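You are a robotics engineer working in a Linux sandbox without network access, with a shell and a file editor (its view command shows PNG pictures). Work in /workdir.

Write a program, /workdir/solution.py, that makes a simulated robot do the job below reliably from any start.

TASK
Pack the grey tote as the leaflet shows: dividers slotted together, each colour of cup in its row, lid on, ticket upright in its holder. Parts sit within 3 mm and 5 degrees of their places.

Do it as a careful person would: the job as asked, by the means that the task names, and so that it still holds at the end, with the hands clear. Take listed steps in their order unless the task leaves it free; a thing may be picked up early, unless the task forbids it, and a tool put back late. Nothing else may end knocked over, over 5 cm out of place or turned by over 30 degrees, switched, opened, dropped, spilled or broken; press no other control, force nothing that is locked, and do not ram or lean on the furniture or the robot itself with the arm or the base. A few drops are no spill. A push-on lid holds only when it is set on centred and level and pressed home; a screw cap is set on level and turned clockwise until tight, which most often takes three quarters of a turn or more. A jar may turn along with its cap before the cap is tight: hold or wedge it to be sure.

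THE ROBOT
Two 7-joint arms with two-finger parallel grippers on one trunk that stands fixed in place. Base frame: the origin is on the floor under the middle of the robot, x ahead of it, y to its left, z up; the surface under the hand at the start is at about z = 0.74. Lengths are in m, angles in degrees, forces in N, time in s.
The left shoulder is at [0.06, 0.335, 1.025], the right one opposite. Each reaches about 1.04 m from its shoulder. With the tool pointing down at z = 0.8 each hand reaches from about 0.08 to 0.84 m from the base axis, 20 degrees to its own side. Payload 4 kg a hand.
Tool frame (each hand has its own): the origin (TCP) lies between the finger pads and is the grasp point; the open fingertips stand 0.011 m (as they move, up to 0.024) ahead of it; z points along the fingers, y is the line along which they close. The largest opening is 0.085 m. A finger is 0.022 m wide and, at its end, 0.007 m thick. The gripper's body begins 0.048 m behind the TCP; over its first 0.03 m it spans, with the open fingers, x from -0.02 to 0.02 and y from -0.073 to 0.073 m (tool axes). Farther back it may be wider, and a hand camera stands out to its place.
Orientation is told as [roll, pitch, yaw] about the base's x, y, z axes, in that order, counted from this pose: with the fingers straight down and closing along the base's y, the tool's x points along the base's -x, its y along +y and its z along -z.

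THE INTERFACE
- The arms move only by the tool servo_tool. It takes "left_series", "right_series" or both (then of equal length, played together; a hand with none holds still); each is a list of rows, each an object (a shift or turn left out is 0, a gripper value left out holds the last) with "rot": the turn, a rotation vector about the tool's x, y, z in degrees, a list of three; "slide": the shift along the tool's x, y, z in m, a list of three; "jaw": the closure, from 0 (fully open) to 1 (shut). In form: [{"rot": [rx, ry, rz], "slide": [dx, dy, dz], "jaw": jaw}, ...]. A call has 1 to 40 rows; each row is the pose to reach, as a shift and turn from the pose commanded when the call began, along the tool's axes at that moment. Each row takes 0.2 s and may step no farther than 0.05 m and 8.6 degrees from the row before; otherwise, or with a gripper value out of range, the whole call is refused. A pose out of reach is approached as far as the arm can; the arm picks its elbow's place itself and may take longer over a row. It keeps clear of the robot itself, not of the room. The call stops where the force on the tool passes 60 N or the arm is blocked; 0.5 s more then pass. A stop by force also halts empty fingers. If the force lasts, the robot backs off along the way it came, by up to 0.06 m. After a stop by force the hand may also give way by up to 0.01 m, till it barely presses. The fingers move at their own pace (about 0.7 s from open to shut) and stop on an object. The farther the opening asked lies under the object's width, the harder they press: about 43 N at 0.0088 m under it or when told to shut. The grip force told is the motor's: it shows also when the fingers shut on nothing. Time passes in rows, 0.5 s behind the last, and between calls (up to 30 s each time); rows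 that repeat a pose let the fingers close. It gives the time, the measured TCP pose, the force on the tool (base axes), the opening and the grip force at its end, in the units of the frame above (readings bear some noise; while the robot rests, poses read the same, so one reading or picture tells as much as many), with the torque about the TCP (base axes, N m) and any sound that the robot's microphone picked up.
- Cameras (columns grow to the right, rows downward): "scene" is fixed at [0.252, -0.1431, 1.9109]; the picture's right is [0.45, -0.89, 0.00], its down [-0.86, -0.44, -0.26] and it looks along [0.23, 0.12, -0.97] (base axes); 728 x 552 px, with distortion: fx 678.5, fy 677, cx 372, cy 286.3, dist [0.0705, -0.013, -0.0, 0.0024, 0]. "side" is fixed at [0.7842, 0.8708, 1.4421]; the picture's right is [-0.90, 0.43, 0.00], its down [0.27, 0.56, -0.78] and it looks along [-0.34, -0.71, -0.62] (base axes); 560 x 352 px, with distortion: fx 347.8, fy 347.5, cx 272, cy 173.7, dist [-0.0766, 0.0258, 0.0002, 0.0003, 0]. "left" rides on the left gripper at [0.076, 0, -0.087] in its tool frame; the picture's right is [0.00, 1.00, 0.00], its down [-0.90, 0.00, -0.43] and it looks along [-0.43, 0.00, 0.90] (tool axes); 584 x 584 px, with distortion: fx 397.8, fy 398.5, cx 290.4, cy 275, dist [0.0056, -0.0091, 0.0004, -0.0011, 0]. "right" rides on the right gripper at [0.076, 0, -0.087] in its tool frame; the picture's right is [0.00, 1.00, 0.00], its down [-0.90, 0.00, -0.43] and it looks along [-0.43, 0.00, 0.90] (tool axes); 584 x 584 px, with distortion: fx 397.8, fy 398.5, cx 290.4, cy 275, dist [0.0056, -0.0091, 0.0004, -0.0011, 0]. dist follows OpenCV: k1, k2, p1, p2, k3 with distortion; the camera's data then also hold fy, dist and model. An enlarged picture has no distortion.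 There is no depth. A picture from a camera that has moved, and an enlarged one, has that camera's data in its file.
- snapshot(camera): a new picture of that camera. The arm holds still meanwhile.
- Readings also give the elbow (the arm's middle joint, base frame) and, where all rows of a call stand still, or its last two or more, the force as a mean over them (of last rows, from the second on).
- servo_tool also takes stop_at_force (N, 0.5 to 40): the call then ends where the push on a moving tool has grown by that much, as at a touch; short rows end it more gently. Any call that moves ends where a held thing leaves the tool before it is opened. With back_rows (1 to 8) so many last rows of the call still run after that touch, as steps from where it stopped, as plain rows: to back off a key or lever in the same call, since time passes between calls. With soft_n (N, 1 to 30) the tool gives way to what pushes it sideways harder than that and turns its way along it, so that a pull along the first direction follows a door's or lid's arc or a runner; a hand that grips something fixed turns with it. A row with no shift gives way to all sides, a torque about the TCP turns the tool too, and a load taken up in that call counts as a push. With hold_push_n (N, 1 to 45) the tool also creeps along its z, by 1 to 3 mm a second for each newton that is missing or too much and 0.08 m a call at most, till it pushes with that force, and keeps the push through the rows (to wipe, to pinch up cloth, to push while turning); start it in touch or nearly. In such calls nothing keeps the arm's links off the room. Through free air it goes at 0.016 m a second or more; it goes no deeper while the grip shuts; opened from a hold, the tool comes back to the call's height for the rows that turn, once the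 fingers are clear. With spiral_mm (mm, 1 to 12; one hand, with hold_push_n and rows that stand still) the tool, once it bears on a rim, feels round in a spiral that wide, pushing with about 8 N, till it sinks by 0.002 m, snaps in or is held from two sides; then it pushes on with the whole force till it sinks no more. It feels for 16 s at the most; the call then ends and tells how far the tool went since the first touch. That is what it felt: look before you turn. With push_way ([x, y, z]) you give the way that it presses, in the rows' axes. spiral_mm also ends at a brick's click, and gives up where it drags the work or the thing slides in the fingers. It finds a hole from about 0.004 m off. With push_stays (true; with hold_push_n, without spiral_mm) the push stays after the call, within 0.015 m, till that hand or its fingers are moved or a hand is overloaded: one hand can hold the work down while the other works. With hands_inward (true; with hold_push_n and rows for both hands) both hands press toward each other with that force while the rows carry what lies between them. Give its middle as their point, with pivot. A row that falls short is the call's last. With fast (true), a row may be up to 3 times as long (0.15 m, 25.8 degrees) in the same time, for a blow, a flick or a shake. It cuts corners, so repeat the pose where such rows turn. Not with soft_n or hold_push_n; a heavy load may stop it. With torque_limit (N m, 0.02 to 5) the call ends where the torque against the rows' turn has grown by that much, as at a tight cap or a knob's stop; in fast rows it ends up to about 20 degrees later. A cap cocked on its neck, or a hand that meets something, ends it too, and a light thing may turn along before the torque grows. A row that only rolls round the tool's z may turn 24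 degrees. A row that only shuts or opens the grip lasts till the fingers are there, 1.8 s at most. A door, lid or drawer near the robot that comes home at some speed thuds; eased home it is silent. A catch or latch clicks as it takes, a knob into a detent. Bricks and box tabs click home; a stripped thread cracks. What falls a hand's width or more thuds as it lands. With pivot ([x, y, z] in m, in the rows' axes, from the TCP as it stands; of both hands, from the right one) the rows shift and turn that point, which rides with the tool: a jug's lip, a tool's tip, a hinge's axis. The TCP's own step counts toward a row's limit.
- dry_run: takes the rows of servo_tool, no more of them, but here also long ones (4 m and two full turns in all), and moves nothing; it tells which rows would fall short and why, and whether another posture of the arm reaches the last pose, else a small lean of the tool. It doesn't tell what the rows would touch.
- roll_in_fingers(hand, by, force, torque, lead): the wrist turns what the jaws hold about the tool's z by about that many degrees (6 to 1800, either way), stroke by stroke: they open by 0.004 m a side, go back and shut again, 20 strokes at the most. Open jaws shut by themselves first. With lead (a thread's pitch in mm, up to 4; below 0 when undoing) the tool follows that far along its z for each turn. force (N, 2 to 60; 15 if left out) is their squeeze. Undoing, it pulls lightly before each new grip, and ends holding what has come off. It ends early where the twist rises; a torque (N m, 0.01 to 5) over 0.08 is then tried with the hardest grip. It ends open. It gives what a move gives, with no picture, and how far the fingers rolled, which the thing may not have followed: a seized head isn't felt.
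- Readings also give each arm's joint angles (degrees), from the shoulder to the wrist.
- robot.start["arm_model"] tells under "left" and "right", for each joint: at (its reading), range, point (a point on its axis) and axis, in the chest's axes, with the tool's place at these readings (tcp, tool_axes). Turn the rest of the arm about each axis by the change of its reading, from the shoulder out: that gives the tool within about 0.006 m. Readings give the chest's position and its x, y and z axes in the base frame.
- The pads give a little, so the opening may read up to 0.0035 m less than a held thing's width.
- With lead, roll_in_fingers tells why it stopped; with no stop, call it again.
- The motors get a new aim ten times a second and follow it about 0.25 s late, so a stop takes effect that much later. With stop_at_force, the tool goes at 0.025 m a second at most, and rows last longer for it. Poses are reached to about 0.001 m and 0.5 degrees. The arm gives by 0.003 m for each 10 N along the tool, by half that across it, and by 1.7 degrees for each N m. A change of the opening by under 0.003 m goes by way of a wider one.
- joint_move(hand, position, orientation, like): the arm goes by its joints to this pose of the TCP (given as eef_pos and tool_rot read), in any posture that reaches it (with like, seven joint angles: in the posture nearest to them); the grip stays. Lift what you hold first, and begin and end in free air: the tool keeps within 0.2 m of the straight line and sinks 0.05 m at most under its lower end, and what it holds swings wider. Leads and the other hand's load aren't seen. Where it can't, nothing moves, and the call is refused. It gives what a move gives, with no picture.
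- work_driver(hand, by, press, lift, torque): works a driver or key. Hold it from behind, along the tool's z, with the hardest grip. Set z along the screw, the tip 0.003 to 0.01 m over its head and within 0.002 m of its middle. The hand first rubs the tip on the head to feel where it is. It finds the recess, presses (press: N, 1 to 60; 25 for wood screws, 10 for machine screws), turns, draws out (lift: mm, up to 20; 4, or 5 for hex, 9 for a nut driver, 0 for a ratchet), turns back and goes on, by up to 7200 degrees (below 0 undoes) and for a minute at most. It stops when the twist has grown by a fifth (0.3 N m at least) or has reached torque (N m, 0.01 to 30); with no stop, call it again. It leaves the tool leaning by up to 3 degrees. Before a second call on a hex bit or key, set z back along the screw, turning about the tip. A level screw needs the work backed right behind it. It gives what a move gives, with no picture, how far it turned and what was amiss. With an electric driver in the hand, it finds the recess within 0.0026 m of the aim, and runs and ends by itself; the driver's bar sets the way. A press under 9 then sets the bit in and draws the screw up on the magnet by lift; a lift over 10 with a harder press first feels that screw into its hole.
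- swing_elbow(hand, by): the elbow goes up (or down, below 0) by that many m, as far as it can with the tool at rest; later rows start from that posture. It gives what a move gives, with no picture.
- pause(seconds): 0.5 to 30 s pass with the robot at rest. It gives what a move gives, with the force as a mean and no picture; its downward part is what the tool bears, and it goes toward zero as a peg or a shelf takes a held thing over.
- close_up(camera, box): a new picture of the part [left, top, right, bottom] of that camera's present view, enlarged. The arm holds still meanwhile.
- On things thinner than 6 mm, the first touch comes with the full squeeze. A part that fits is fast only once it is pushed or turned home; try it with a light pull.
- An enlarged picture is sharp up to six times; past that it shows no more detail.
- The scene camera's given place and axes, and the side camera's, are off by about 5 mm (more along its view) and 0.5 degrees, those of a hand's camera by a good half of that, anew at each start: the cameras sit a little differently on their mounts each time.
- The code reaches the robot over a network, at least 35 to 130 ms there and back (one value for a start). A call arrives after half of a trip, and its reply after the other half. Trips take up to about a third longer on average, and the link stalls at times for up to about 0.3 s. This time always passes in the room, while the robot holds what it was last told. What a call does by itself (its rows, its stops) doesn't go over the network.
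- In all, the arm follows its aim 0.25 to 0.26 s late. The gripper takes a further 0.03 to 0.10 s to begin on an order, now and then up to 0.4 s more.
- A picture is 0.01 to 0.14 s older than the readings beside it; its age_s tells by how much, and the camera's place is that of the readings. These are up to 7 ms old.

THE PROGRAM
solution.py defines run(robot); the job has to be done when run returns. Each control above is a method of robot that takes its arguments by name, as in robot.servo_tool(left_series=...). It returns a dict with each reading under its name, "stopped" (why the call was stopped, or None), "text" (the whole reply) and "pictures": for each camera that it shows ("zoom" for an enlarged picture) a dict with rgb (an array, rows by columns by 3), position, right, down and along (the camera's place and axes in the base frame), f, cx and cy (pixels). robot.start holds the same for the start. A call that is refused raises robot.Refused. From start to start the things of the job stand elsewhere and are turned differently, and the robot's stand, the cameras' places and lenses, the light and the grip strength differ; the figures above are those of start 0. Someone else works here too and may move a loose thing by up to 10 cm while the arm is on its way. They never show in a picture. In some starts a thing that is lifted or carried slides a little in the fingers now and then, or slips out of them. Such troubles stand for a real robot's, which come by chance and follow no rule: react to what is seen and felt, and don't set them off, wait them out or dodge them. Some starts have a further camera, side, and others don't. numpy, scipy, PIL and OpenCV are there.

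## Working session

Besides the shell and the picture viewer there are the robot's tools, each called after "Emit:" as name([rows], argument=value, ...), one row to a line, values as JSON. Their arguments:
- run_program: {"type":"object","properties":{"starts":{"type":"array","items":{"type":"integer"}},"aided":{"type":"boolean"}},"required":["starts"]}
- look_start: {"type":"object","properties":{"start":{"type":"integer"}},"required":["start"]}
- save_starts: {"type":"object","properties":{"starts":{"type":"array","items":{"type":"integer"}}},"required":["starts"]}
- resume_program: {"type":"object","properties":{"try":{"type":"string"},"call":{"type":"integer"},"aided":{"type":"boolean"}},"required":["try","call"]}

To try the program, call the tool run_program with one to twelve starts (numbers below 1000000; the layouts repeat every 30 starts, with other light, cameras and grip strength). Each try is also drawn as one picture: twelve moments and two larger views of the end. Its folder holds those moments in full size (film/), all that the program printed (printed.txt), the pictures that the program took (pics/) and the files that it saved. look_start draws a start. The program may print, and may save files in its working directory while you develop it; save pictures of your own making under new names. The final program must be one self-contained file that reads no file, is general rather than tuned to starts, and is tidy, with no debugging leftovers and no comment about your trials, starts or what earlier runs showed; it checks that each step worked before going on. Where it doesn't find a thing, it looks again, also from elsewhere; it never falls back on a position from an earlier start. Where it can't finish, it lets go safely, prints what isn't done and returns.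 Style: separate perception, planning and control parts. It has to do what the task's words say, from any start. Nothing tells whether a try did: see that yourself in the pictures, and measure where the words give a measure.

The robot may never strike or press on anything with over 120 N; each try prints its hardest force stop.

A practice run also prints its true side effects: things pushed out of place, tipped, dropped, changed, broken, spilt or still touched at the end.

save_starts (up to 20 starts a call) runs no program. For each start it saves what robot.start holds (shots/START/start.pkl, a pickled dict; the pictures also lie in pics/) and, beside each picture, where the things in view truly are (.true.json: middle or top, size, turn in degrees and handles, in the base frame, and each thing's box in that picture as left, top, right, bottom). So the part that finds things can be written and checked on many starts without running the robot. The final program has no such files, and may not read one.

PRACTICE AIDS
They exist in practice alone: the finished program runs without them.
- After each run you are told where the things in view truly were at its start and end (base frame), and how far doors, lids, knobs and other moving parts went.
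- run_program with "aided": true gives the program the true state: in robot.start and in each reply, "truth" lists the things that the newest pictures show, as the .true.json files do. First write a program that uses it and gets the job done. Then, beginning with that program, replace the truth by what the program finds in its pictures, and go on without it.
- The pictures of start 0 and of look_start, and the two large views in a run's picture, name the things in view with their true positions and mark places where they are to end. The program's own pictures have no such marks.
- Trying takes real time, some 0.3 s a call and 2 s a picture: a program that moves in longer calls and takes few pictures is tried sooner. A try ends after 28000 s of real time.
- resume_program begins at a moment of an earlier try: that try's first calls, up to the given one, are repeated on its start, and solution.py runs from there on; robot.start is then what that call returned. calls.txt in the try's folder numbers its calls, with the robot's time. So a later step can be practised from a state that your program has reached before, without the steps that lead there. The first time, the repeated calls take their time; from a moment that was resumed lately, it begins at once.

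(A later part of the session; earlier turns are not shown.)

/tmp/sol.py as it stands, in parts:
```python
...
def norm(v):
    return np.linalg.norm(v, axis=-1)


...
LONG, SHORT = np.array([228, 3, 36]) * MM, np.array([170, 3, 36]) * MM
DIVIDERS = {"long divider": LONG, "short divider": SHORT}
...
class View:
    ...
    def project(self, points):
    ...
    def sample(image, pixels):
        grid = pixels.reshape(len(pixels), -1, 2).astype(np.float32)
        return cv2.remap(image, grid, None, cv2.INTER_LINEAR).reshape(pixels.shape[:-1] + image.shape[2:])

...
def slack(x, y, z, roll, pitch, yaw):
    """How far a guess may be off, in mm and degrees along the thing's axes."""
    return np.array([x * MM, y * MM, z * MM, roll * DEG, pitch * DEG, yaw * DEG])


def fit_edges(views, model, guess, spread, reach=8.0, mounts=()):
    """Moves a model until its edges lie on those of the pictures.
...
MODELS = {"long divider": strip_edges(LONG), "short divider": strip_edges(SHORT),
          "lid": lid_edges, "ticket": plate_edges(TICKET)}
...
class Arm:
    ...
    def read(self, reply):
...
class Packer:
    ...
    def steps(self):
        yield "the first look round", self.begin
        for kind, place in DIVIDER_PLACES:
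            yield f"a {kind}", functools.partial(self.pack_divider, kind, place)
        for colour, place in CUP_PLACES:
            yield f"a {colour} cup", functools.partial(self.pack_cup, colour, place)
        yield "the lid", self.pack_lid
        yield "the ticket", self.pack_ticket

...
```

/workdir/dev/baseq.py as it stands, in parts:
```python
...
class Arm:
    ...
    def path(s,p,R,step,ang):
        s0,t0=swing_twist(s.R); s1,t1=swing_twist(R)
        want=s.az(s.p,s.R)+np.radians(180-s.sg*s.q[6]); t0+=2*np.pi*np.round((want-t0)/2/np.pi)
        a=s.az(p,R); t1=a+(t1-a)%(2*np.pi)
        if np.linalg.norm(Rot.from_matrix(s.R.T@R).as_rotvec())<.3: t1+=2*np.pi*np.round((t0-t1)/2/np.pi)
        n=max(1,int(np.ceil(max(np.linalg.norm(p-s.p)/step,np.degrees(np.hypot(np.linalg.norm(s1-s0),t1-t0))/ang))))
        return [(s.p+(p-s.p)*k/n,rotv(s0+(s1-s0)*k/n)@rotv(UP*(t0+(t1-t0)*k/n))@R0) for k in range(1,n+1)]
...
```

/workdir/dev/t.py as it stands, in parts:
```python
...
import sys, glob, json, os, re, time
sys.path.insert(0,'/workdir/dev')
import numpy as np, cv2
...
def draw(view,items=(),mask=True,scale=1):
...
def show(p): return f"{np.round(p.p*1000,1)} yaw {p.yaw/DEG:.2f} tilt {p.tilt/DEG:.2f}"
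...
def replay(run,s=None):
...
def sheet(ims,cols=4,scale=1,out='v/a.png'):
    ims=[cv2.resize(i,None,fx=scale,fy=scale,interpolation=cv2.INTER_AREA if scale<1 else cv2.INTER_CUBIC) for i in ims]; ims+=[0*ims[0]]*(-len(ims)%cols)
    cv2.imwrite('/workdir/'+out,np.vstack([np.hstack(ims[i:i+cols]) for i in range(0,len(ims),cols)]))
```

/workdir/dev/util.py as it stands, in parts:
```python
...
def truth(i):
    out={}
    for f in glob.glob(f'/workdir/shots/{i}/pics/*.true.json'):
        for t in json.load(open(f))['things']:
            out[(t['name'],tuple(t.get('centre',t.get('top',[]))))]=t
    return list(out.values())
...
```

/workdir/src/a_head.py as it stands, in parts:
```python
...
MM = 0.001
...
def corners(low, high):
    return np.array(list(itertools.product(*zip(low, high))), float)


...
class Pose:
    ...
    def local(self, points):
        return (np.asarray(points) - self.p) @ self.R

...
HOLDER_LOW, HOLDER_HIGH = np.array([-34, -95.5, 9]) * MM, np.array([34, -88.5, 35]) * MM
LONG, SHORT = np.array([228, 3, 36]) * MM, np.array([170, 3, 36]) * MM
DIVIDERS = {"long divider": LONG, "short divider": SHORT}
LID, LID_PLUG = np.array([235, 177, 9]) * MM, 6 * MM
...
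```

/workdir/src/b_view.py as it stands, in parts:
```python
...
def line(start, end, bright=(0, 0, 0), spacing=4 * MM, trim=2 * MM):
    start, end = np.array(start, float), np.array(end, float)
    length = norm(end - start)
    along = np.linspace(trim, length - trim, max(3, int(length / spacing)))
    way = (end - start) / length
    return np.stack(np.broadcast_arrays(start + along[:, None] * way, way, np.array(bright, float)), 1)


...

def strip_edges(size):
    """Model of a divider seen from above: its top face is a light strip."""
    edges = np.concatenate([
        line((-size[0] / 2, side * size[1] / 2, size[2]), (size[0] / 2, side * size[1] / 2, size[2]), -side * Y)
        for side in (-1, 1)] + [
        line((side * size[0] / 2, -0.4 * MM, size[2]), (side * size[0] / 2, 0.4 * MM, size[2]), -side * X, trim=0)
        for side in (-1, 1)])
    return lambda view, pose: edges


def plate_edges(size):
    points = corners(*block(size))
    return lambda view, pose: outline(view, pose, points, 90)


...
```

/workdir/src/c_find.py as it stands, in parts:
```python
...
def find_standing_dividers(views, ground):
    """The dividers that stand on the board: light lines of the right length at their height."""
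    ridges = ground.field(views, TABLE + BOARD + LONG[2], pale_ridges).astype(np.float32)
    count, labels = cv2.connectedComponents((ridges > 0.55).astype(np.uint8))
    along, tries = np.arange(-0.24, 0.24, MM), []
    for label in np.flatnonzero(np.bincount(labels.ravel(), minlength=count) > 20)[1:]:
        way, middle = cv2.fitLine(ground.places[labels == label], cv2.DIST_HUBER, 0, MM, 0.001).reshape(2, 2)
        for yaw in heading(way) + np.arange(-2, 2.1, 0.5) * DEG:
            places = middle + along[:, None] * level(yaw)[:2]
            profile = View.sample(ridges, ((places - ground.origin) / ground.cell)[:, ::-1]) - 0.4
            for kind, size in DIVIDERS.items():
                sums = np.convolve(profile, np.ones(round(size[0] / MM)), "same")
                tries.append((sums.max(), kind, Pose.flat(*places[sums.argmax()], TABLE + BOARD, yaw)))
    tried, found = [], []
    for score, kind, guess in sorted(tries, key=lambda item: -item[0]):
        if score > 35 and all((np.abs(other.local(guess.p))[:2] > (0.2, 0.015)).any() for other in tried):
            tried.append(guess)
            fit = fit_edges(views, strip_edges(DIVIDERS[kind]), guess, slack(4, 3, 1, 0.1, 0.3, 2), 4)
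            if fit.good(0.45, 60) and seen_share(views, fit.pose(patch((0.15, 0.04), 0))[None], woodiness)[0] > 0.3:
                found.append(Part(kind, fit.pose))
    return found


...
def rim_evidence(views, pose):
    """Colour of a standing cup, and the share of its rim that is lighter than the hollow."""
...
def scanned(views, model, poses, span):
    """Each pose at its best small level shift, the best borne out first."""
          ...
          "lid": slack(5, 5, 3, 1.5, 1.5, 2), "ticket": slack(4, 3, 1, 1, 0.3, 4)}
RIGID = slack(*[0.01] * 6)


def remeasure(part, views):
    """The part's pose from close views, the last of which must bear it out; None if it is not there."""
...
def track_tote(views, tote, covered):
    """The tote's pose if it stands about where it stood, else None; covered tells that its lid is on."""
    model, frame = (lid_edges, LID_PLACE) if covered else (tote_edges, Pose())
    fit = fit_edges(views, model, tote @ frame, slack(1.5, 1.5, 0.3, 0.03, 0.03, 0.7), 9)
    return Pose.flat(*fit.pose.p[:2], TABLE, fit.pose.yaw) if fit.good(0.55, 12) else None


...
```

View /workdir/start0/pics/000_scene.png

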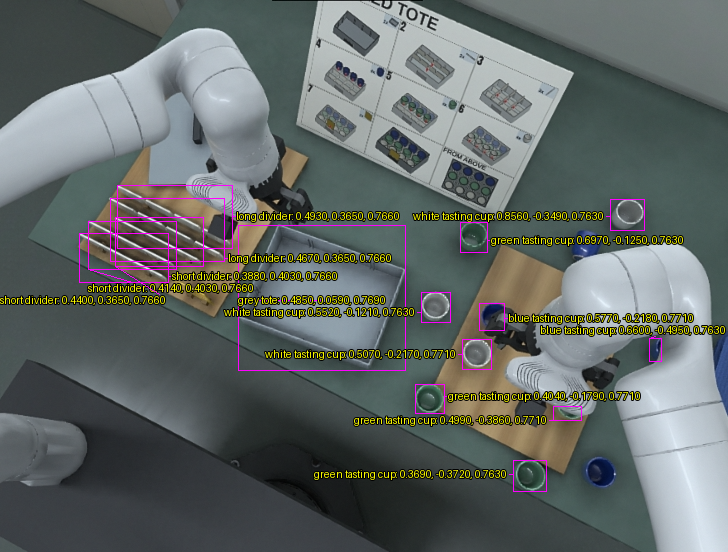

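```bash
cd /workdir && grep -n "look" runs/015_start1/log.txt | sed -n 18,50p; cat > /tmp/a.py <<'E'
import sys; sys.path.insert(0,'/workdir/dev')
from t import *
R=replay('015',1)
ims=[]
for i in range(len(R)):
    v=R[i]
    if 'pack_divider' in v.tag and 'take' in v.tag and len(ims)<6:
        print(i,v.tag)
        ims.append(draw(v,[],False))
sheet(ims,3,1)
for t in truth(1):
    if 'divider' in t['name']: print(t['name'],t['centre'],t['yaw'])
E
python3 /tmp/a.py
```

```text
46:[45]    look 17 l begin/get_bearings/orbit/look_at
48:[47]    look 18 l begin/get_bearings/orbit/look_at
73:[50]    look 19 l pack_divider/take/close_views/look_at
76:[52]    look 20 l _run_module_as_main/_run_code/pack_divider/take
92:[66]    look 21 l _run_module_as_main/_run_code/pack_divider/bring
104:[76]    look 22 l _run_module_as_main/_run_code/pack_divider/look_at
110:[78]    look 23 l pack_divider/take/close_views/look_at
113:[80]    look 24 l _run_module_as_main/_run_code/pack_divider/take
129:[94]    look 25 l _run_module_as_main/_run_code/pack_divider/bring
141:[104]    look 26 l _run_module_as_main/_run_code/pack_divider/look_at
147:[106]    look 27 l pack_divider/take/close_views/look_at
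150:[108]    look 28 l _run_module_as_main/_run_code/pack_divider/take
164:[120]    look 29 l _run_module_as_main/_run_code/pack_divider/bring
171:[125]    look 30 l _run_module_as_main/_run_code/pack_divider/bring
179:[131]    look 31 l _run_module_as_main/_run_code/pack_divider/bring
188:[138]    look 32 l _run_module_as_main/_run_code/pack_divider/bring
200:[144]    look 33 l pack_divider/take/close_views/look_at
203:[146]    look 34 l _run_module_as_main/_run_code/pack_divider/take
224:[165]    look 35 l _run_module_as_main/_run_code/pack_divider/bring
231:[170]    look 36 l _run_module_as_main/_run_code/pack_divider/bring
241:[178]    look 37 l _run_module_as_main/_run_code/pack_divider/bring
248:[183]    look 38 l _run_module_as_main/_run_code/pack_divider/bring
262:[191]    look 39 l pack_divider/take/close_views/look_at
265:[193]    look 40 l _run_module_as_main/_run_code/pack_divider/take
281:[207]    look 41 l _run_module_as_main/_run_code/pack_divider/bring
294:[218]    look 42 l _run_module_as_main/_run_code/pack_divider/bring
301:[223]    look 43 l _run_module_as_main/_run_code/pack_divider/bring
309:[229]    look 44 l _run_module_as_main/_run_code/pack_divider/bring
320:[235]    look 45 l parts/look_again/sweep/look_at
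322:[237]    look 46 l parts/look_again/sweep/look_at
324:[239]    look 47 l parts/look_again/sweep/look_at
327:[242]    look 48 r parts/look_again/sweep/look_at
329:[244]    look 49 r parts/look_again/sweep/look_at
19 pack_divider/take/close_views/look_at
20 _run_module_as_main/_run_code/pack_divider/take
23 pack_divider/take/close_views/look_at
24 _run_module_as_main/_run_code/pack_divider/take
27 pack_divider/take/close_views/look_at
28 _run_module_as_main/_run_code/pack_divider/take
long divider [0.523, 0.353, 0.766] -89.0
long divider [0.549, 0.353, 0.766] -89.0
short divider [0.443, 0.389, 0.766] -89.0
short divider [0.469, 0.39, 0.766] -89.0
short divider [0.496, 0.352, 0.766] -89.0
```

View /workdir/v/a.png

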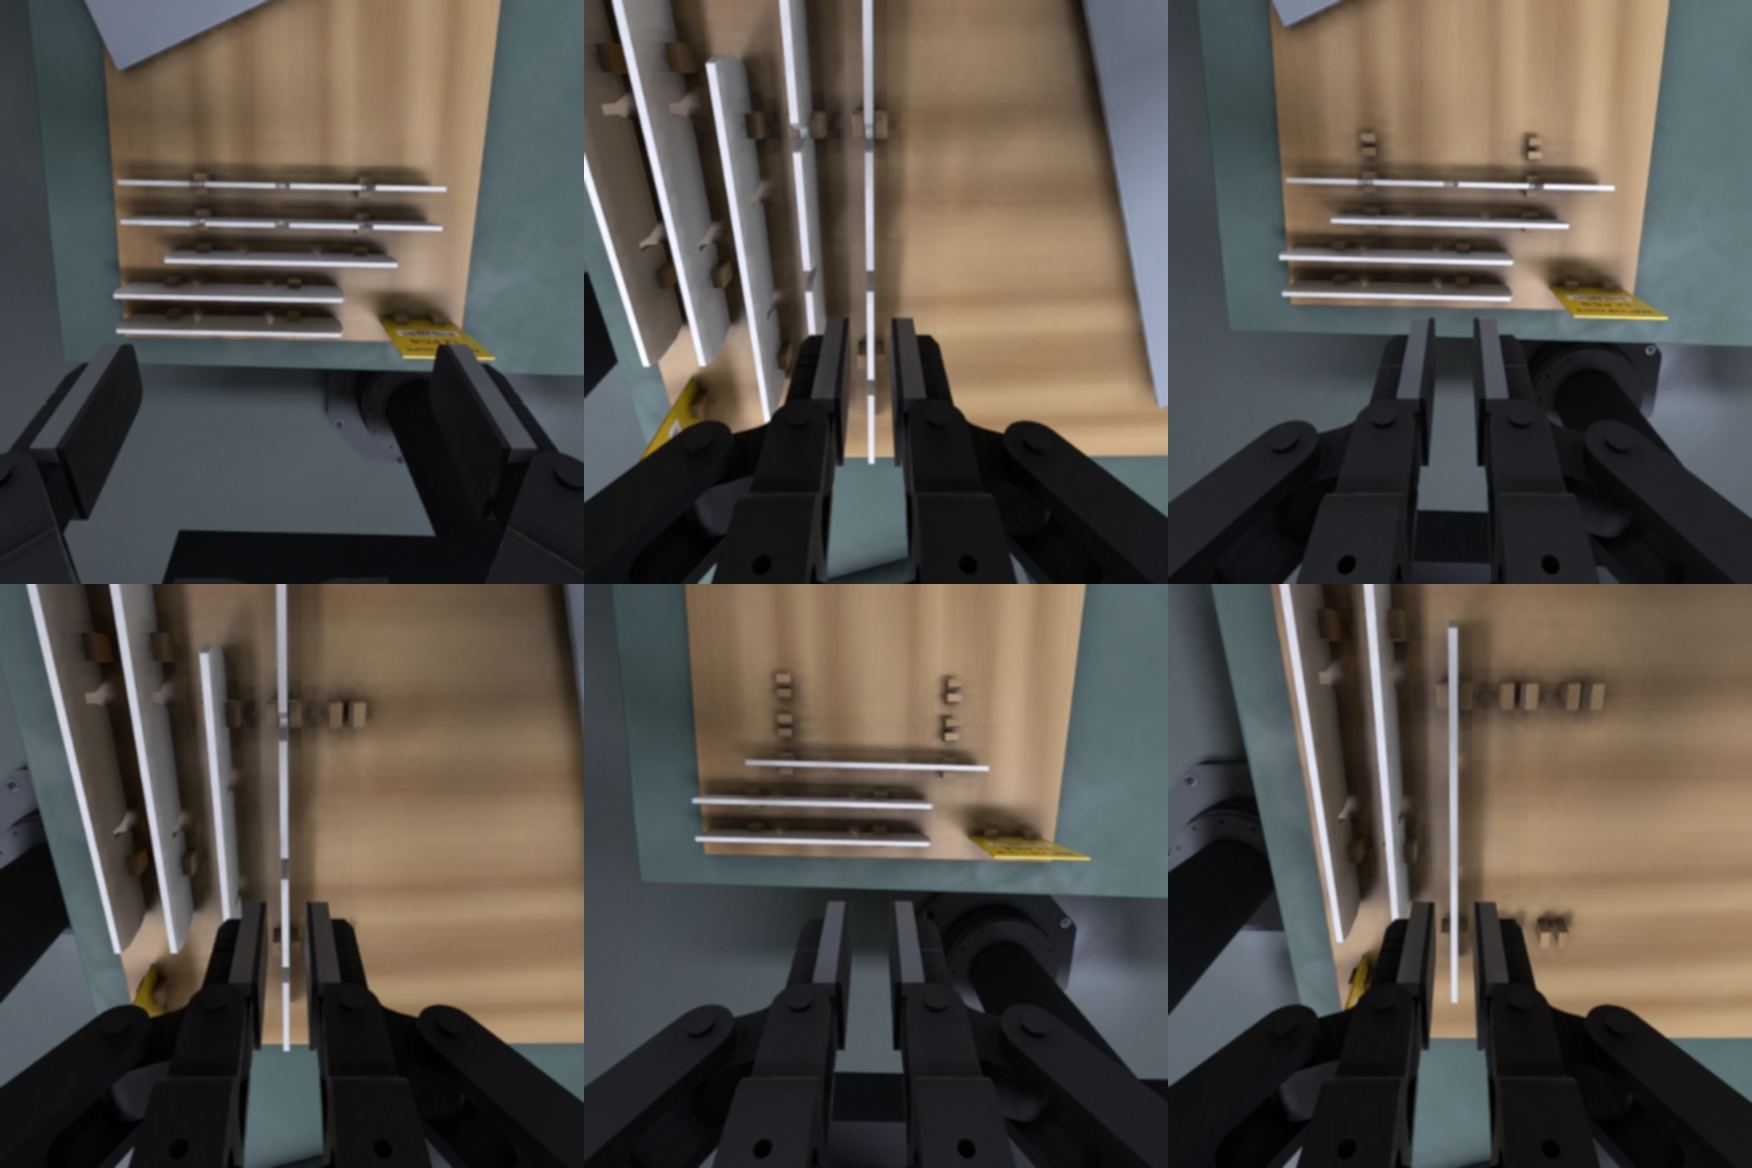

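```bash
cd /workdir && cat > /tmp/a.py <<'E'
import sys; sys.path.insert(0,'/workdir/dev')
from t import *
for s in (0,1,4,6):
  R=replay('015',s)
  T=[t for t in truth(s) if 'divider' in t['name']]
  for i in range(len(R)):
    v=R[i]
    if 'pack_divider/take/close' in v.tag:
        for p in v.scene.loose:
            if 'divider' in p.kind:
                L=DIVIDERS[p.kind][0]
                f=fit_edges([v],MODELS[p.kind],p.pose,slack(0.01,3,0.01,0.01,0.01,2),5)
                xs=np.arange(-L/2-0.015,L/2+0.015,0.0001)
                pts=f.pose(np.stack([xs,0*xs,0*xs+LONG[2]],1))
                c=v.sample(v.rgb,v.project(pts)).min(1)
                g=np.gradient(cv2.GaussianBlur(c[None],(0,0),3)[0])
                a=xs[:300][g[:300].argmax()]; b=xs[-300:][g[-300:].argmin()]
                mid=f.pose(X*(a+b)/2)
                t=min(T,key=lambda t:norm(np.array(t['centre'][:2])-mid[:2]))
                print(s,i,p.kind,'len %.1f'%((b-a)*1000),'mid',mid*1000,'true',t['centre'][:2],'z',f.pose.p[2])
E
python3 /tmp/a.py | head -60; grep -o '"name": "[a-z]* divider"[^}]*' shots/0/pics/*scene*.true.json | head -3
```

```text
0 19 long divider len 222.5 mid [466.64 364.43 747.84] true [0.467, 0.365] z 0.7478387405797319
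0 19 long divider len 222.4 mid [493.15 364.23 747.98] true [0.493, 0.365] z 0.7479734739844366
0 19 short divider len 164.7 mid [413.82 402.2  747.9 ] true [0.414, 0.403] z 0.7478983052533207
0 19 short divider len 165.0 mid [440.09 364.58 747.91] true [0.44, 0.365] z 0.7479116703070403
0 19 short divider len 164.5 mid [387.34 402.46 747.87] true [0.388, 0.403] z 0.7478680542222289
0 21 long divider len 222.3 mid [466.57 364.53 747.84] true [0.467, 0.365] z 0.7478387399241195
0 21 short divider len 164.2 mid [413.83 402.35 747.9 ] true [0.414, 0.403] z 0.7478983068523888
0 21 short divider len 164.7 mid [440.07 364.63 747.91] true [0.44, 0.365] z 0.747911671225127
0 21 short divider len 164.1 mid [387.36 402.46 747.87] true [0.388, 0.403] z 0.747868053947443
0 32 long divider len 221.9 mid [492.54 363.42 748.51] true [0.493, 0.365] z 0.7485032489029751
0 32 short divider len 163.7 mid [413.58 401.98 748.75] true [0.414, 0.403] z 0.7487454011014262
0 32 short divider len 164.0 mid [387.   402.07 748.21] true [0.388, 0.403] z 0.7482061493334634
0 32 short divider len 164.3 mid [439.8  364.49 748.83] true [0.44, 0.365] z 0.7488241704407351
0 36 short divider len 163.7 mid [413.45 402.48 748.75] true [0.414, 0.403] z 0.7487454052796614
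0 36 short divider len 164.7 mid [386.94 402.32 748.21] true [0.388, 0.403] z 0.7482061513167695
0 36 short divider len 164.3 mid [439.65 365.09 748.83] true [0.44, 0.365] z 0.7488241779863917
0 40 short divider len 164.1 mid [413.21 402.48 748.75] true [0.414, 0.403] z 0.7487454042302069
0 40 short divider len 164.4 mid [386.74 402.67 748.21] true [0.388, 0.403] z 0.7482061538673876
0 44 short divider len 164.4 mid [386.61 402.47 748.21] true [0.388, 0.403] z 0.7482061522934668
1 19 long divider len 222.5 mid [522.57 352.09 748.37] true [0.523, 0.353] z 0.7483716115332714
1 19 short divider len 164.8 mid [442.78 388.66 748.58] true [0.443, 0.389] z 0.7485782987800819
1 19 short divider len 164.6 mid [496.06 351.88 748.47] true [0.496, 0.352] z 0.7484670177575516
1 19 short divider len 165.0 mid [469.15 388.96 748.43] true [0.469, 0.39] z 0.7484260525536766
1 19 long divider len 222.3 mid [549.06 352.41 748.48] true [0.549, 0.353] z 0.7484849524795232
1 23 long divider len 222.1 mid [522.36 351.99 748.37] true [0.523, 0.353] z 0.7483716003675629
1 23 short divider len 164.6 mid [442.65 388.46 748.58] true [0.443, 0.389] z 0.7485782993436412
1 23 short divider len 164.5 mid [495.92 351.63 748.47] true [0.496, 0.352] z 0.748467021668903
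1 23 short divider len 164.9 mid [469.01 388.81 748.43] true [0.469, 0.39] z 0.7484260599745275
1 27 short divider len 164.9 mid [442.59 388.41 748.58] true [0.443, 0.389] z 0.7485783009590488
1 27 short divider len 164.5 mid [495.91 351.63 748.47] true [0.496, 0.352] z 0.7484670228481362
1 27 short divider len 164.6 mid [469.04 388.96 748.43] true [0.469, 0.39] z 0.7484260583589193
1 33 short divider len 164.3 mid [442.28 388.61 748.58] true [0.443, 0.389] z 0.7485783083684985
1 33 short divider len 164.4 mid [468.77 388.86 748.43] true [0.469, 0.39] z 0.7484260642759597
1 39 short divider len 164.5 mid [442.91 388.81 748.58] true [0.443, 0.389] z 0.7485782959209225
4 19 long divider len 222.5 mid [606.7  320.03 747.73] true [0.606, 0.32] z 0.7477349453639925
4 19 long divider len 222.7 mid [580.2  321.4  747.75] true [0.58, 0.321] z 0.7477467947377109
4 19 short divider len 164.3 mid [502.69 363.05 747.77] true [0.503, 0.363] z 0.7477636819236092
4 19 short divider len 164.7 mid [553.69 322.71 747.78] true [0.554, 0.323] z 0.747783321130707
4 19 short divider len 164.9 mid [529.17 361.63 747.83] true [0.529, 0.361] z 0.7478295842855642
4 23 long divider len 222.4 mid [580.01 321.06 747.75] true [0.58, 0.321] z 0.7477468143892353
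4 23 short divider len 164.4 mid [502.54 362.8  747.77] true [0.503, 0.363] z 0.7477636742232624
4 23 short divider len 164.6 mid [553.52 322.37 747.78] true [0.554, 0.323] z 0.7477833143240893
4 23 short divider len 164.7 mid [529.03 361.24 747.83] true [0.529, 0.361] z 0.7478296041762573
4 27 short divider len 164.5 mid [502.64 362.95 747.77] true [0.503, 0.363] z 0.7477636626726969
4 27 short divider len 164.6 mid [553.64 322.66 747.78] true [0.554, 0.323] z 0.7477833210948891
4 27 short divider len 164.7 mid [529.15 361.44 747.83] true [0.529, 0.361] z 0.7478295965039304
4 31 short divider len 164.7 mid [502.67 362.75 747.77] true [0.503, 0.363] z 0.7477636772907291
4 31 short divider len 164.7 mid [529.15 361.24 747.83] true [0.529, 0.361] z 0.747829605734134
4 36 short divider len 164.8 mid [502.52 362.81 747.77] true [0.503, 0.363] z 0.7477636772137382
4 45 short divider len 164.6 mid [500.33 363.97 748.51] true [0.503, 0.363] z 0.7485118384351808
6 21 long divider len 221.7 mid [594.74 265.57 748.16] true [0.595, 0.266] z 0.7481566011048394
6 21 long divider len 222.0 mid [568.29 266.02 748.18] true [0.568, 0.267] z 0.7481724372700677
6 21 short divider len 164.0 mid [489.66 305.18 748.09] true [0.489, 0.306] z 0.7480873168781857
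6 21 short divider len 164.3 mid [516.11 304.61 748.11] true [0.516, 0.305] z 0.7481081803212578
6 21 short divider len 164.2 mid [541.8  266.67 747.98] true [0.542, 0.267] z 0.7479802797665905
6 25 long divider len 222.9 mid [568.72 266.36 748.18] true [0.568, 0.267] z 0.7481724501019581
6 25 short divider len 164.4 mid [489.94 305.67 748.09] true [0.489, 0.306] z 0.7480873260078394
6 25 short divider len 164.4 mid [516.49 305.26 748.11] true [0.516, 0.305] z 0.7481081927293525
6 25 short divider len 164.6 mid [542.2  267.06 747.98] true [0.542, 0.267] z 0.7479802980256501
6 29 short divider len 164.4 mid [490.41 305.26 748.09] true [0.489, 0.306] z 0.7480873080718076
"name": "long divider", "centre": [0.467, 0.365, 0.766], "size": [0.228, 0.003, 0.036], "yaw": -90.0, "tilt": 0, "foot_top_z": [0.748, 0.784], "box": [110, 198, 224, 261]
"name": "long divider", "centre": [0.493, 0.365, 0.766], "size": [0.228, 0.003, 0.036], "yaw": -90.0, "tilt": 0, "foot_top_z": [0.748, 0.784], "box": [117, 185, 232, 248]
"name": "short divider", "centre": [0.388, 0.403, 0.766], "size": [0.17, 0.003, 0.036], "yaw": -90.0, "tilt": 0, "foot_top_z": [0.748, 0.784], "box": [79, 233, 168, 282]
```

```bash
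cd /workdir && python3 - <<'E'
import re
p='src/b_view.py'; s=open(p).read()
old=s[s.index('def strip_edges'):s.index('def plate_edges')]
new='''def strip_edges(size):
    """Model of a divider seen from above: its top face is a light strip between the chamfered corners."""
    x, y, z = size[0] / 2 - CHAMFER, size[1] / 2, size[2]
    edges = np.concatenate(
        [line((-x, side * y, z), (x, side * y, z), -side * Y) for side in (-1, 1)]
        + [line((side * x, -0.4 * MM, z), (side * x, 0.4 * MM, z), -side * X, trim=0) for side in (-1, 1)])
    return lambda view, pose: edges


'''
s=s.replace(old,new); open(p,'w').write(s)
p='src/a_head.py'; s=open(p).read()
s=s.replace('''LONG, SHORT = np.array([228, 3, 36]) * MM, np.array([170, 3, 36]) * MM
''','''LONG, SHORT, CHAMFER = np.array([228, 3, 36]) * MM, np.array([170, 3, 36]) * MM, 2.85 * MM
''')
open(p,'w').write(s)
p='src/c_find.py'; s=open(p).read()
s=s.replace('np.ones(round(size[0] / MM))','np.ones(round((size[0] - 2 * CHAMFER) / MM))')
s=s.replace('RIGID = slack(*[0.01] * 6)\n','')
open(p,'w').write(s)
E
cat > /tmp/a.py <<'E'
import sys; sys.path.insert(0,'/workdir/dev')
from t import *
ims=[]
for s in (0,4):
  R=replay('015',s); T=[t for t in truth(s) if 'divider' in t['name']]
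  for i in range(len(R)):
    v=R[i]
    if v.tag.endswith('pack_divider/take'):
        p=min([p for p in v.scene.loose if 'divider' in p.kind],key=lambda p:norm((p.pose.p-v.tool.p)[:2]))
        q=remeasure(p,[R[i-1]]); p.pose=q; q2=remeasure(p,[R[i-1],v])
        t=min(T,key=lambda t:norm(np.array(t['centre'][:2])-q.p[:2]))
        print(s,i,p.kind,show(q),'|',show(q2),t['centre'][:2])
    if v.tag.endswith('set_cup'):
        tote=track_tote([v],v.scene.tote,False); p=v.scene.packed[-1]; ref=tote@p.place
        f=fit_edges([v],cup_rim_edges,scanned([v],cup_rim_edges,[ref],0.006)[0],slack(5,5,0.01,0.01,0.01,0.01),4)
        print(s,i,p.name,ref.local(f.pose.p)*1000,round(f.support,2),f.shown,rim_evidence([v],f.pose))
        if p.colour=='blue' and len(ims)<6: ims.append(draw(v,[(f.pose,cup_rim_edges)],True,2)[400:1100,240:940])
sheet(ims,3,.8)
E
python3 /tmp/a.py; grep -h "SETBACK\|STOP" runs/015_start4/log.txt runs/015_start6/log.txt | cut -c1-200 | head -40
```

```text
0 20 long divider [493.2 364.2 748. ] yaw 89.60 tilt 0.05 | [493.  364.2 747.9] yaw 89.59 tilt 0.02 [0.493, 0.365]
0 22 long divider [466.6 364.5 747.8] yaw 89.59 tilt 0.02 | [466.5 364.5 747.8] yaw 89.57 tilt 0.01 [0.467, 0.365]
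0 33 long divider [492.5 363.4 748.3] yaw 89.55 tilt 0.12 | [492.6 363.5 748.1] yaw 89.49 tilt 0.09 [0.493, 0.365]
0 37 short divider [439.6 365.  748.8] yaw 89.64 tilt 0.09 | [439.5 365.2 748.6] yaw 89.63 tilt 0.07 [0.44, 0.365]
0 41 short divider [413.2 402.5 748.7] yaw 89.68 tilt 0.10 | [413.4 403.  748.4] yaw 89.62 tilt 0.08 [0.414, 0.403]
0 45 short divider [386.6 402.6 748.3] yaw 89.70 tilt 0.04 | [386.8 403.4 748.3] yaw 89.67 tilt 0.05 [0.388, 0.403]
0 50 blue cup [ 0.01  0.18 -0.  ] 0.74 57 ('blue', np.float64(0.8648648648648649))
0 53 blue cup [-0.71  0.68 -0.  ] 0.67 58 ('blue', np.float64(0.8888888888888888))
0 56 blue cup [ 0.1  -0.66 -0.  ] 0.67 58 ('blue', np.float64(0.8918918918918919))
0 63 blue cup [-0.08  0.24 -0.  ] 0.72 58 ('blue', np.float64(0.7837837837837838))
0 66 green cup [-0.12  0.55 -0.  ] 0.97 58 ('green', np.float64(0.9722222222222222))
0 69 green cup [-1.1  -0.29  0.  ] 0.65 57 ('green', np.float64(0.918918918918919))
0 72 green cup [-0.75  0.11  0.  ] 0.67 58 ('green', np.float64(0.9166666666666666))
0 75 green cup [-0.24 -0.25 -0.  ] 0.78 68 ('green', np.float64(0.9302325581395349))
0 78 white cup [ 1.15  0.06 -0.  ] 0.79 57 ('white', np.float64(0.8888888888888888))
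0 81 white cup [ 0.6   0.71 -0.  ] 0.82 57 ('white', np.float64(0.8888888888888888))
0 84 white cup [-0.47 -0.03 -0.  ] 1.0 58 ('white', np.float64(1.0))
0 87 white cup [0.37 0.29 0.  ] 0.79 39 ('white', np.float64(1.0))
4 20 long divider [606.7 320.  747.9] yaw 86.92 tilt 0.02 | [606.7 320.  748.1] yaw 86.90 tilt 0.02 [0.606, 0.32]
4 24 long divider [580.  321.  747.9] yaw 86.91 tilt 0.02 | [580.1 321.  748.1] yaw 86.96 tilt 0.00 [0.58, 0.321]
4 28 short divider [553.6 322.6 748. ] yaw 86.93 tilt 0.02 | [553.9 322.6 748.4] yaw 86.77 tilt 0.04 [0.554, 0.323]
4 32 short divider [529.1 361.2 748.1] yaw 86.92 tilt 0.01 | [529.4 361.1 748. ] yaw 86.85 tilt 0.04 [0.529, 0.361]
4 37 short divider [502.5 362.7 748. ] yaw 86.92 tilt 0.04 | [502.9 362.3 748. ] yaw 86.90 tilt 0.05 [0.503, 0.363]
4 46 short divider [500.3 364.  748.6] yaw 86.95 tilt 0.03 | [500.8 363.9 748.8] yaw 86.86 tilt 0.03 [0.503, 0.363]
4 51 blue cup [ 0.23 -1.02 -0.  ] 0.82 40 ('blue', np.float64(0.84))
4 54 blue cup [ 0.17 -1.53 -0.  ] 0.86 42 ('blue', np.float64(0.7777777777777778))
4 57 blue cup [ 0.62 -0.65 -0.  ] 0.91 43 ('blue', np.float64(0.7407407407407407))
4 60 blue cup [-0.5  -0.45 -0.  ] 0.84 50 ('blue', np.float64(0.7575757575757576))
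4 63 green cup [-1.27  0.65  0.  ] 0.96 55 ('green', np.float64(1.0))
4 66 green cup [-0.24 -0.7  -0.  ] 0.85 48 ('green', np.float64(0.8181818181818182))
4 69 green cup [ 0.44 -0.34 -0.  ] 0.94 47 ('green', np.float64(0.96875))
4 72 green cup [ 0.03  0.98 -0.  ] 0.98 50 ('green', np.float64(0.9696969696969697))
4 75 white cup [ 0.53  0.17 -0.  ] 0.96 47 ('white', np.float64(0.9354838709677419))
4 79 white cup [-0.43  0.41 -0.  ] 0.97 58 ('white', np.float64(0.972972972972973))
4 83 white cup [-0.13 -0.44 -0.  ] 0.96 57 ('white', np.float64(0.9722222222222222))
[131]    servo l 4 {'stop_at_force': 15} [699.9  45.4 816.6] w2.7 el18 F [-1.3  0.4  1.2] STOP stopped in row 3 (left hand): the force on the tool changed by as much as was asked; the commanded pose n
[154]    servo l 7  [502.2 362.5 867.1] w0.0 el21 F [ 0.3 -0.4 -0.3] STOP stopped in row 7 (left hand): the held thing left the tool; the commanded pose is now the measured one 
[154] SETBACK take it slipped out of the fingers
[210]    servo l 4 {'stop_at_force': 4} [760.1  69.5 790.1] w15.0 el31 F [ 0.9 -0.5  0.7] STOP stopped in row 4 (left hand): the force on the tool changed by as much as was asked; the commanded pose n
[427]    servo r 2 {'stop_at_force': 4} [ 714.8 -284.8  791.1] w45.4 el47 F [0.2 0.4 0.7] STOP stopped in row 2 (right hand): the force on the tool changed by as much as was asked; the commanded pose 
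[496] SETBACK take the left arm did not get there: None
[499] SETBACK take the left arm did not get there: None
[502] SETBACK take the left arm did not get there: None
[505] SETBACK take the left arm did not get there: None
[122]    servo l 4 {'stop_at_force': 15} [681.3 -47.1 810.3] w2.8 el33 F [-1.   0.4  1. ] STOP stopped in row 4 (left hand): the force on the tool changed by as much as was asked; the commanded pose n
[127]    servo l 4 {'stop_at_force': 15} [680.2 -45.5 808.8] w2.8 el32 F [-1.2  0.5  0.7] STOP stopped in row 4 (left hand): the force on the tool changed by as much as was asked; the commanded pose n
[135]    servo l 4 {'stop_at_force': 15} [682.2 -47.8 808.8] w2.8 el30 F [-0.2 -0.5  1.1] STOP stopped in row 4 (left hand): the force on the tool changed by as much as was asked; the commanded pose n
[141]    servo l 4 {'stop_at_force': 15} [682.6 -47.7 807.4] w2.8 el28 F [-0.4  0.6  0.1] STOP stopped in row 4 (left hand): the force on the tool changed by as much as was asked; the commanded pose n
[141] SETBACK pack_divider the short divider does not go in
[159]    servo l 4 {'stop_at_force': 15} [683.9 -49.9 817.9] w2.7 el24 F [ 0.5 -0.8  1.1] STOP stopped in row 3 (left hand): the force on the tool changed by as much as was asked; the commanded pose n
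[166]    servo l 4 {'stop_at_force': 15} [686.3 -51.  817.8] w2.7 el23 F [0.  1.1 1.1] STOP stopped in row 3 (left hand): the force on the tool changed by as much as was asked; the commanded pose now 
[173]    servo l 4 {'stop_at_force': 15} [688.1 -52.  818. ] w2.7 el23 F [0.5 0.2 0.6] STOP stopped in row 3 (left hand): the force on the tool changed by as much as was asked; the commanded pose now 
[178]    servo l 4 {'stop_at_force': 15} [688.5 -52.3 818.1] w2.7 el22 F [-0.4 -0.8 -0.1] STOP stopped in row 3 (left hand): the force on the tool changed by as much as was asked; the commanded pose n
[178] SETBACK pack_divider the short divider does not go in
[210]    servo l 4 {'stop_at_force': 15} [695.1 -56.8 849.5] w2.8 el13 F [0.2 0.5 1.6] STOP stopped in row 2 (left hand): the force on the tool changed by as much as was asked; the commanded pose now 
[221]    servo l 4 {'stop_at_force': 15} [693.  -55.5 847.6] w2.8 el13 F [-0.6  0.   2.2] STOP stopped in row 2 (left hand): the force on the tool changed by as much as was asked; the commanded pose n
[226]    servo l 4 {'stop_at_force': 15} [693.8 -54.2 847.5] w2.8 el12 F [-1.2  0.   2.6] STOP stopped in row 2 (left hand): the force on the tool changed by as much as was asked; the commanded pose n
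[233]    servo l 4 {'stop_at_force': 15} [692.8 -53.4 847.2] w2.8 el11 F [-1.4  0.6  3. ] STOP stopped in row 2 (left hand): the force on the tool changed by as much as was asked; the commanded pose n
[233] SETBACK pack_divider the short divider does not go in
[250] SETBACK pack_divider no short divider is in sight
```

View /workdir/v/a.png

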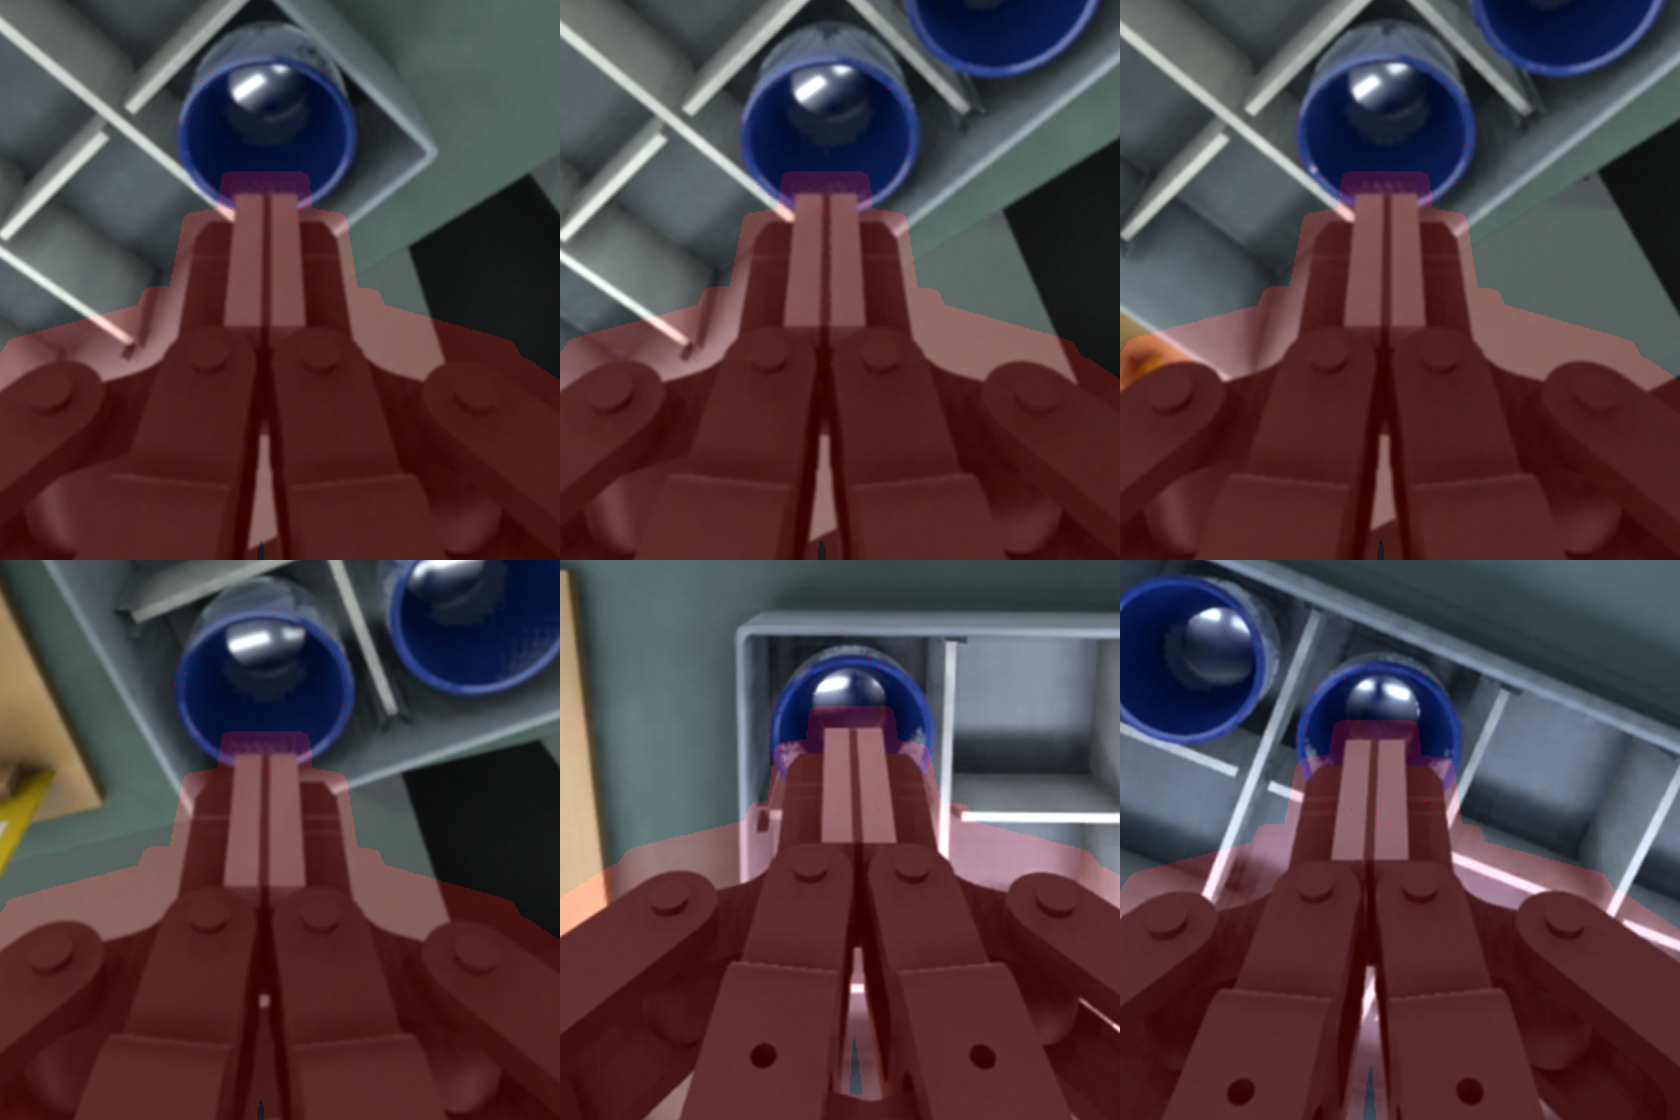

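```bash
cd /workdir && sed -n '/STEP pack_lid/,$p' runs/015_start0/log.txt | cut -c1-190; grep -il "click\|thud" runs/*/printed.txt runs/*/log.txt runs/*/calls.txt 2>/dev/null | head; tail -5 runs/015_start0/calls.txt | cut -c1-200; cat runs/015_start0/printed.txt | head; sed -n '/STEP pack_divider/,/STEP regroup/p' runs/015_start0/log.txt | head -16 | cut -c1-150
```

```text
[472] STEP pack_lid t=1297 cpu=78
[472] TAKE lid [670.7 419.6 747.2] yaw 28.3 tilt 0.1 left cost 0.48 free 0.034 pitch -0
[473]    servo r 17  [ 359.3 -379.8  981.7] w0.0 el1 F [-0.5  0.3  1.2]  
[474]    servo l 13  [654.1 455.9 954.2] w0.0 el13 F [ 0.5 -0.2  0.7]  
[475]    look 88 l pack_lid/take/close_views/look_at
[476]    servo l 20  [653.7 450.7 953.7] w0.0 el35 F [ 0.3 -0.2  0.3]  
[477]    servo l 7  [653.3 448.6 954.6] w0.0 el43 F [0.4 0.2 0. ]  
[478]    look 89 l pack_lid/take/close_views/look_at
[478] MEASURE lid [670.6 421.1 747.4] yaw 28.4 tilt 0.1 shift [-0.1  1.4  0.1]
[479]    servo l 14  [671.8 421.  853.6] w33.9 el24 F [ 0.1 -0.7  0.6]  
[480]    look 90 l _run_module_as_main/_run_code/pack_lid/take
[480] MEASURE lid [670.5 421.2 747.8] yaw 28.4 tilt 0.1 shift [-0.2  0.1  0.4]
[481]    servo l 5  [670.  420.8 804.4] w33.9 el23 F [-0.5  0.5 -0.2]  
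[482]    servo l 1 {'stop_at_force': 6} [670.3 420.6 784.7] w33.9 el23 F [ 0.  -0.9  0.1]  
[482] LOWER left -0.1
[483]    servo l 1  [670.4 420.8 784.2] w33.9 el23 F [ 0.3 -0.2  0.4]  
[484]    servo l 1  [671.4 420.6 784.2] w14.0 el24 F [ 0.  -0.1  0. ]  
[485]    servo l 7  [671.7 419.  868. ] w14.0 el25 F [ 0.  -0.8 -1.1]  
[486]    servo l 17  [483.2  59.9 866.1] w14.0 el41 F [ 0.2 -0.6 -1.3]  
[487]    servo l 2  [481.6  59.5 845.2] w14.0 el40 F [ 0.2  0.  -1.6]  
[488]    servo l 1  [482.7  60.3 844.7] w14.0 el40 F [ 0.6 -0.1 -1.4]  
[489]    servo l 1  [480.9  60.8 845.2] w14.0 el40 F [-0.5 -0.1 -0.8]  
[490]    servo l 1  [481.1  60.6 845.9] w14.0 el40 F [-0.7  0.3 -1.6]  
[491]    servo l 1  [481.2  60.9 846.4] w14.0 el40 F [-1.  -0.4 -1.5]  
[492]    servo l 1  [481.5  61.4 846.1] w14.0 el41 F [-0.3 -0.7 -1.4]  
[493]    servo l 1  [481.5  61.4 846.2] w14.0 el41 F [ 0.8  1.5 -2.2]  
[494]    servo l 2 {'stop_at_force': 15} [481.6  61.3 828.1] w14.0 el40 F [-1.3  3.6  3.7]  
[494] LOWER left 2.0
[495]    servo l 6 {'hold_push_n': 25} [481.6  61.2 828. ] w14.0 el40 F [-4.9  5.9 23.1]  
[496]    servo l 1  [481.   60.8 828. ] w14.0 el40 F [-0.2  0.6 -0.9]  
[497]    servo l 1  [480.9  60.8 828. ] w33.0 el40 F [ 0.1 -0.1 -0.1]  
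[498]    servo l 3  [481.3  60.7 859.1] w33.0 el39 F [ 0.1  0.1 -0.5]  
[499]    servo l 15  [441.2  61.2 997. ] w33.0 el47 F [0.3 0.2 0.6]  
[500]    look 91 l _run_code/pack_lid/close_views/look_at
[501]    servo l 20  [446.5  53.9 997.8] w33.0 el25 F [-0.3 -0.8 -0.1]  
[502]    servo l 7  [448.2  51.1 997.4] w33.0 el19 F [0.6 0.3 0. ]  
[503]    look 92 l _run_code/pack_lid/close_views/look_at
[503] NOTE lid [-1.1  0.6 -0.5  0.2  0.1  0. ] 0.89 455.0
[503] TOTE [480.9  59.5 740. ] yaw 96.5 tilt 0.0
[503] STEP pack_ticket t=1385 cpu=81
[503] TAKE ticket [385.  254.4 749. ] yaw 89.1 tilt 0.1 right cost 0.62 free 0.014 pitch -0
[504]    servo l 16  [ 280.2  578.6 1001.3] w33.0 el0 F [-0.1 -0.3  0.6]  
[505]    servo r 20  [373.7  55.2 934. ] w0.0 el14 F [-0.4 -0.8  0.4]  
[506]    servo r 9  [380.4 250.2 912.8] w0.0 el28 F [-0.8 -0.7 -0.5]  
[507]    look 93 r pack_ticket/take/close_views/look_at
[508]    servo r 20  [380.8 242.4 912.1] w0.0 el15 F [ 0.6  0.  -0.7]  
[509]    servo r 7  [380.9 240.2 912.2] w0.0 el12 F [ 0.2 -0.9 -0.5]  
[510]    look 94 r pack_ticket/take/close_views/look_at
[510] MEASURE ticket [385.6 254.8 748.4] yaw 89.6 tilt 0.6 shift [ 0.6  0.3 -0.7]
[511]    servo r 13  [385.1 255.6 864.1] w14.2 el19 F [ 0.   1.4 -0.1]  
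[512]    look 95 r _run_module_as_main/_run_code/pack_ticket/take
[512] MEASURE ticket [386.1 254.7 748.4] yaw 89.7 tilt 1.0 shift [ 0.5 -0.1  0. ]
[513]    servo r 2  [385.5 254.9 849.1] w14.2 el20 F [-0.3  0.6 -0.7]  
[514]    servo r 1  [385.5 254.9 849.3] w14.2 el20 F [-0.2  0.2  0. ]  
[515]    servo r 1  [385.3 254.9 849.2] w14.2 el18 F [ 0.2  0.1 -0.6]  
[516]    servo r 1  [385.2 255.3 848.4] w14.2 el18 F [ 0.7 -0.3 -0.6]  
[517]    servo r 2 {'stop_at_force': 6} [384.4 254.4 826.3] w14.2 el20 F [-0.5 -0.8  0.2]  
[517] LOWER left -0.5
[518]    servo r 1  [384.5 254.3 826.3] w1.2 el21 F [0.5 0.2 0.3]  
[519]    servo r 7  [383.7 254.2 909.9] w1.2 el19 F [ 0.4  0.5 -0.2]  
[520]    servo r 8  [569.8  70.8 908.8] w1.2 el19 F [-0.8  0.8  0.2]  
[521]    look 96 r _run_module_as_main/_run_code/pack_ticket/bring
[521] TOTE [480.2  58.  740. ] yaw 96.5 tilt 0.0
[522]    servo r 2  [570.   67.8 889.5] w1.2 el21 F [ 0.3 -0.1 -0.1]  
[523]    servo r 3 {'stop_at_force': 4} [569.6  68.2 843.6] w1.2 el20 F [1.4 1.8 0.3]  
[523] LOWER left -0.8
[524]    servo r 1 {'stop_at_force': 5} [569.4  68.6 830.4] w1.2 el19 F [2.  0.9 0.8]  
[525]    servo r 1  [567.4  68.4 829.5] w13.9 el19 F [-0.3 -0.4  0.6]  
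[526]    servo r 3  [566.3  68.5 865.3] w13.9 el19 F [-1.   0.7  0.5]  
[527]    servo r 13  [565.7  56.4 915.8] w13.9 el28 F [-0.1  0.9 -0.2]  
[528]    look 97 r _run_code/pack_ticket/close_views/look_at
[529]    servo r 20  [565.6  59.2 917.2] w13.9 el15 F [ 0.3  0.  -0.3]  
[530]    servo r 7  [564.9  60.1 916.2] w13.9 el11 F [ 0.3 -0.5 -0.2]  
[531]    look 98 r _run_code/pack_ticket/close_views/look_at
[531] NOTE ticket [ 0.8 -0.1  0.1  0.8  0.1  0.1] 0.87 104.0
[532]    servo r 14  [ 359.4 -381.1  981.1] w13.9 el0 F [-0.1 -0.4  0. ]  
[532] END t=1461 cpu=84
528 880.0 s snapshot
529 885.2 s servo_tool
530 887.1 s servo_tool
531 887.2 s snapshot
532 891.0 s servo_tool
a long divider: it slipped out of the fingers
[47] STEP pack_divider long divider t=176 cpu=29
[47] TAKE long divider [492.8 366.8 748. ] yaw 89.5 tilt 0.0 left cost 1.12 free 0.012 pitch -0
[48]    servo l 20  [445.  340.  963.2] w85.2 el4 F [0.7 0.2 0.2]  
[49]    servo l 2  [438.  362.8 964.2] w85.2 el3 F [0.  0.  0.2]  
[50]    look 19 l pack_divider/take/close_views/look_at
[50] MEASURE long divider [493.2 365.1 748. ] yaw 89.6 tilt 0.0 shift [ 0.4 -1.7  0. ]
[51]    servo l 15  [493.4 365.8 854.1] w12.3 el0 F [ 0.3  0.7 -0.1]  
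[52]    look 20 l _run_module_as_main/_run_code/pack_divider/take
[52] MEASURE long divider [493.  365.1 748.1] yaw 89.6 tilt 0.0 shift [-0.1 -0.   0.1]
[53]    servo l 4  [492.6 365.8 814.6] w12.3 el1 F [ 0.6  0.4 -0.2]  
[54]    servo l 2 {'stop_at_force': 6} [492.8 365.5 784.9] w12.3 el1 F [ 0.2 -0.3  0.3]  
[54] LOWER left 0.3
[55]    servo l 1  [492.8 365.5 785.1] w2.8 el1 F [-0.8 -0.6  0.1]  
[56]    servo l 7  [492.6 366.  855.9] w0.0 el1 F [-0.7 -0.9  0.6] STOP stopped in row 7 (left hand): the held thing left the tool; the commanded pose
[56] SETBACK take it slipped out of the fingers
[56] STEP regroup t=210 cpu=30
```

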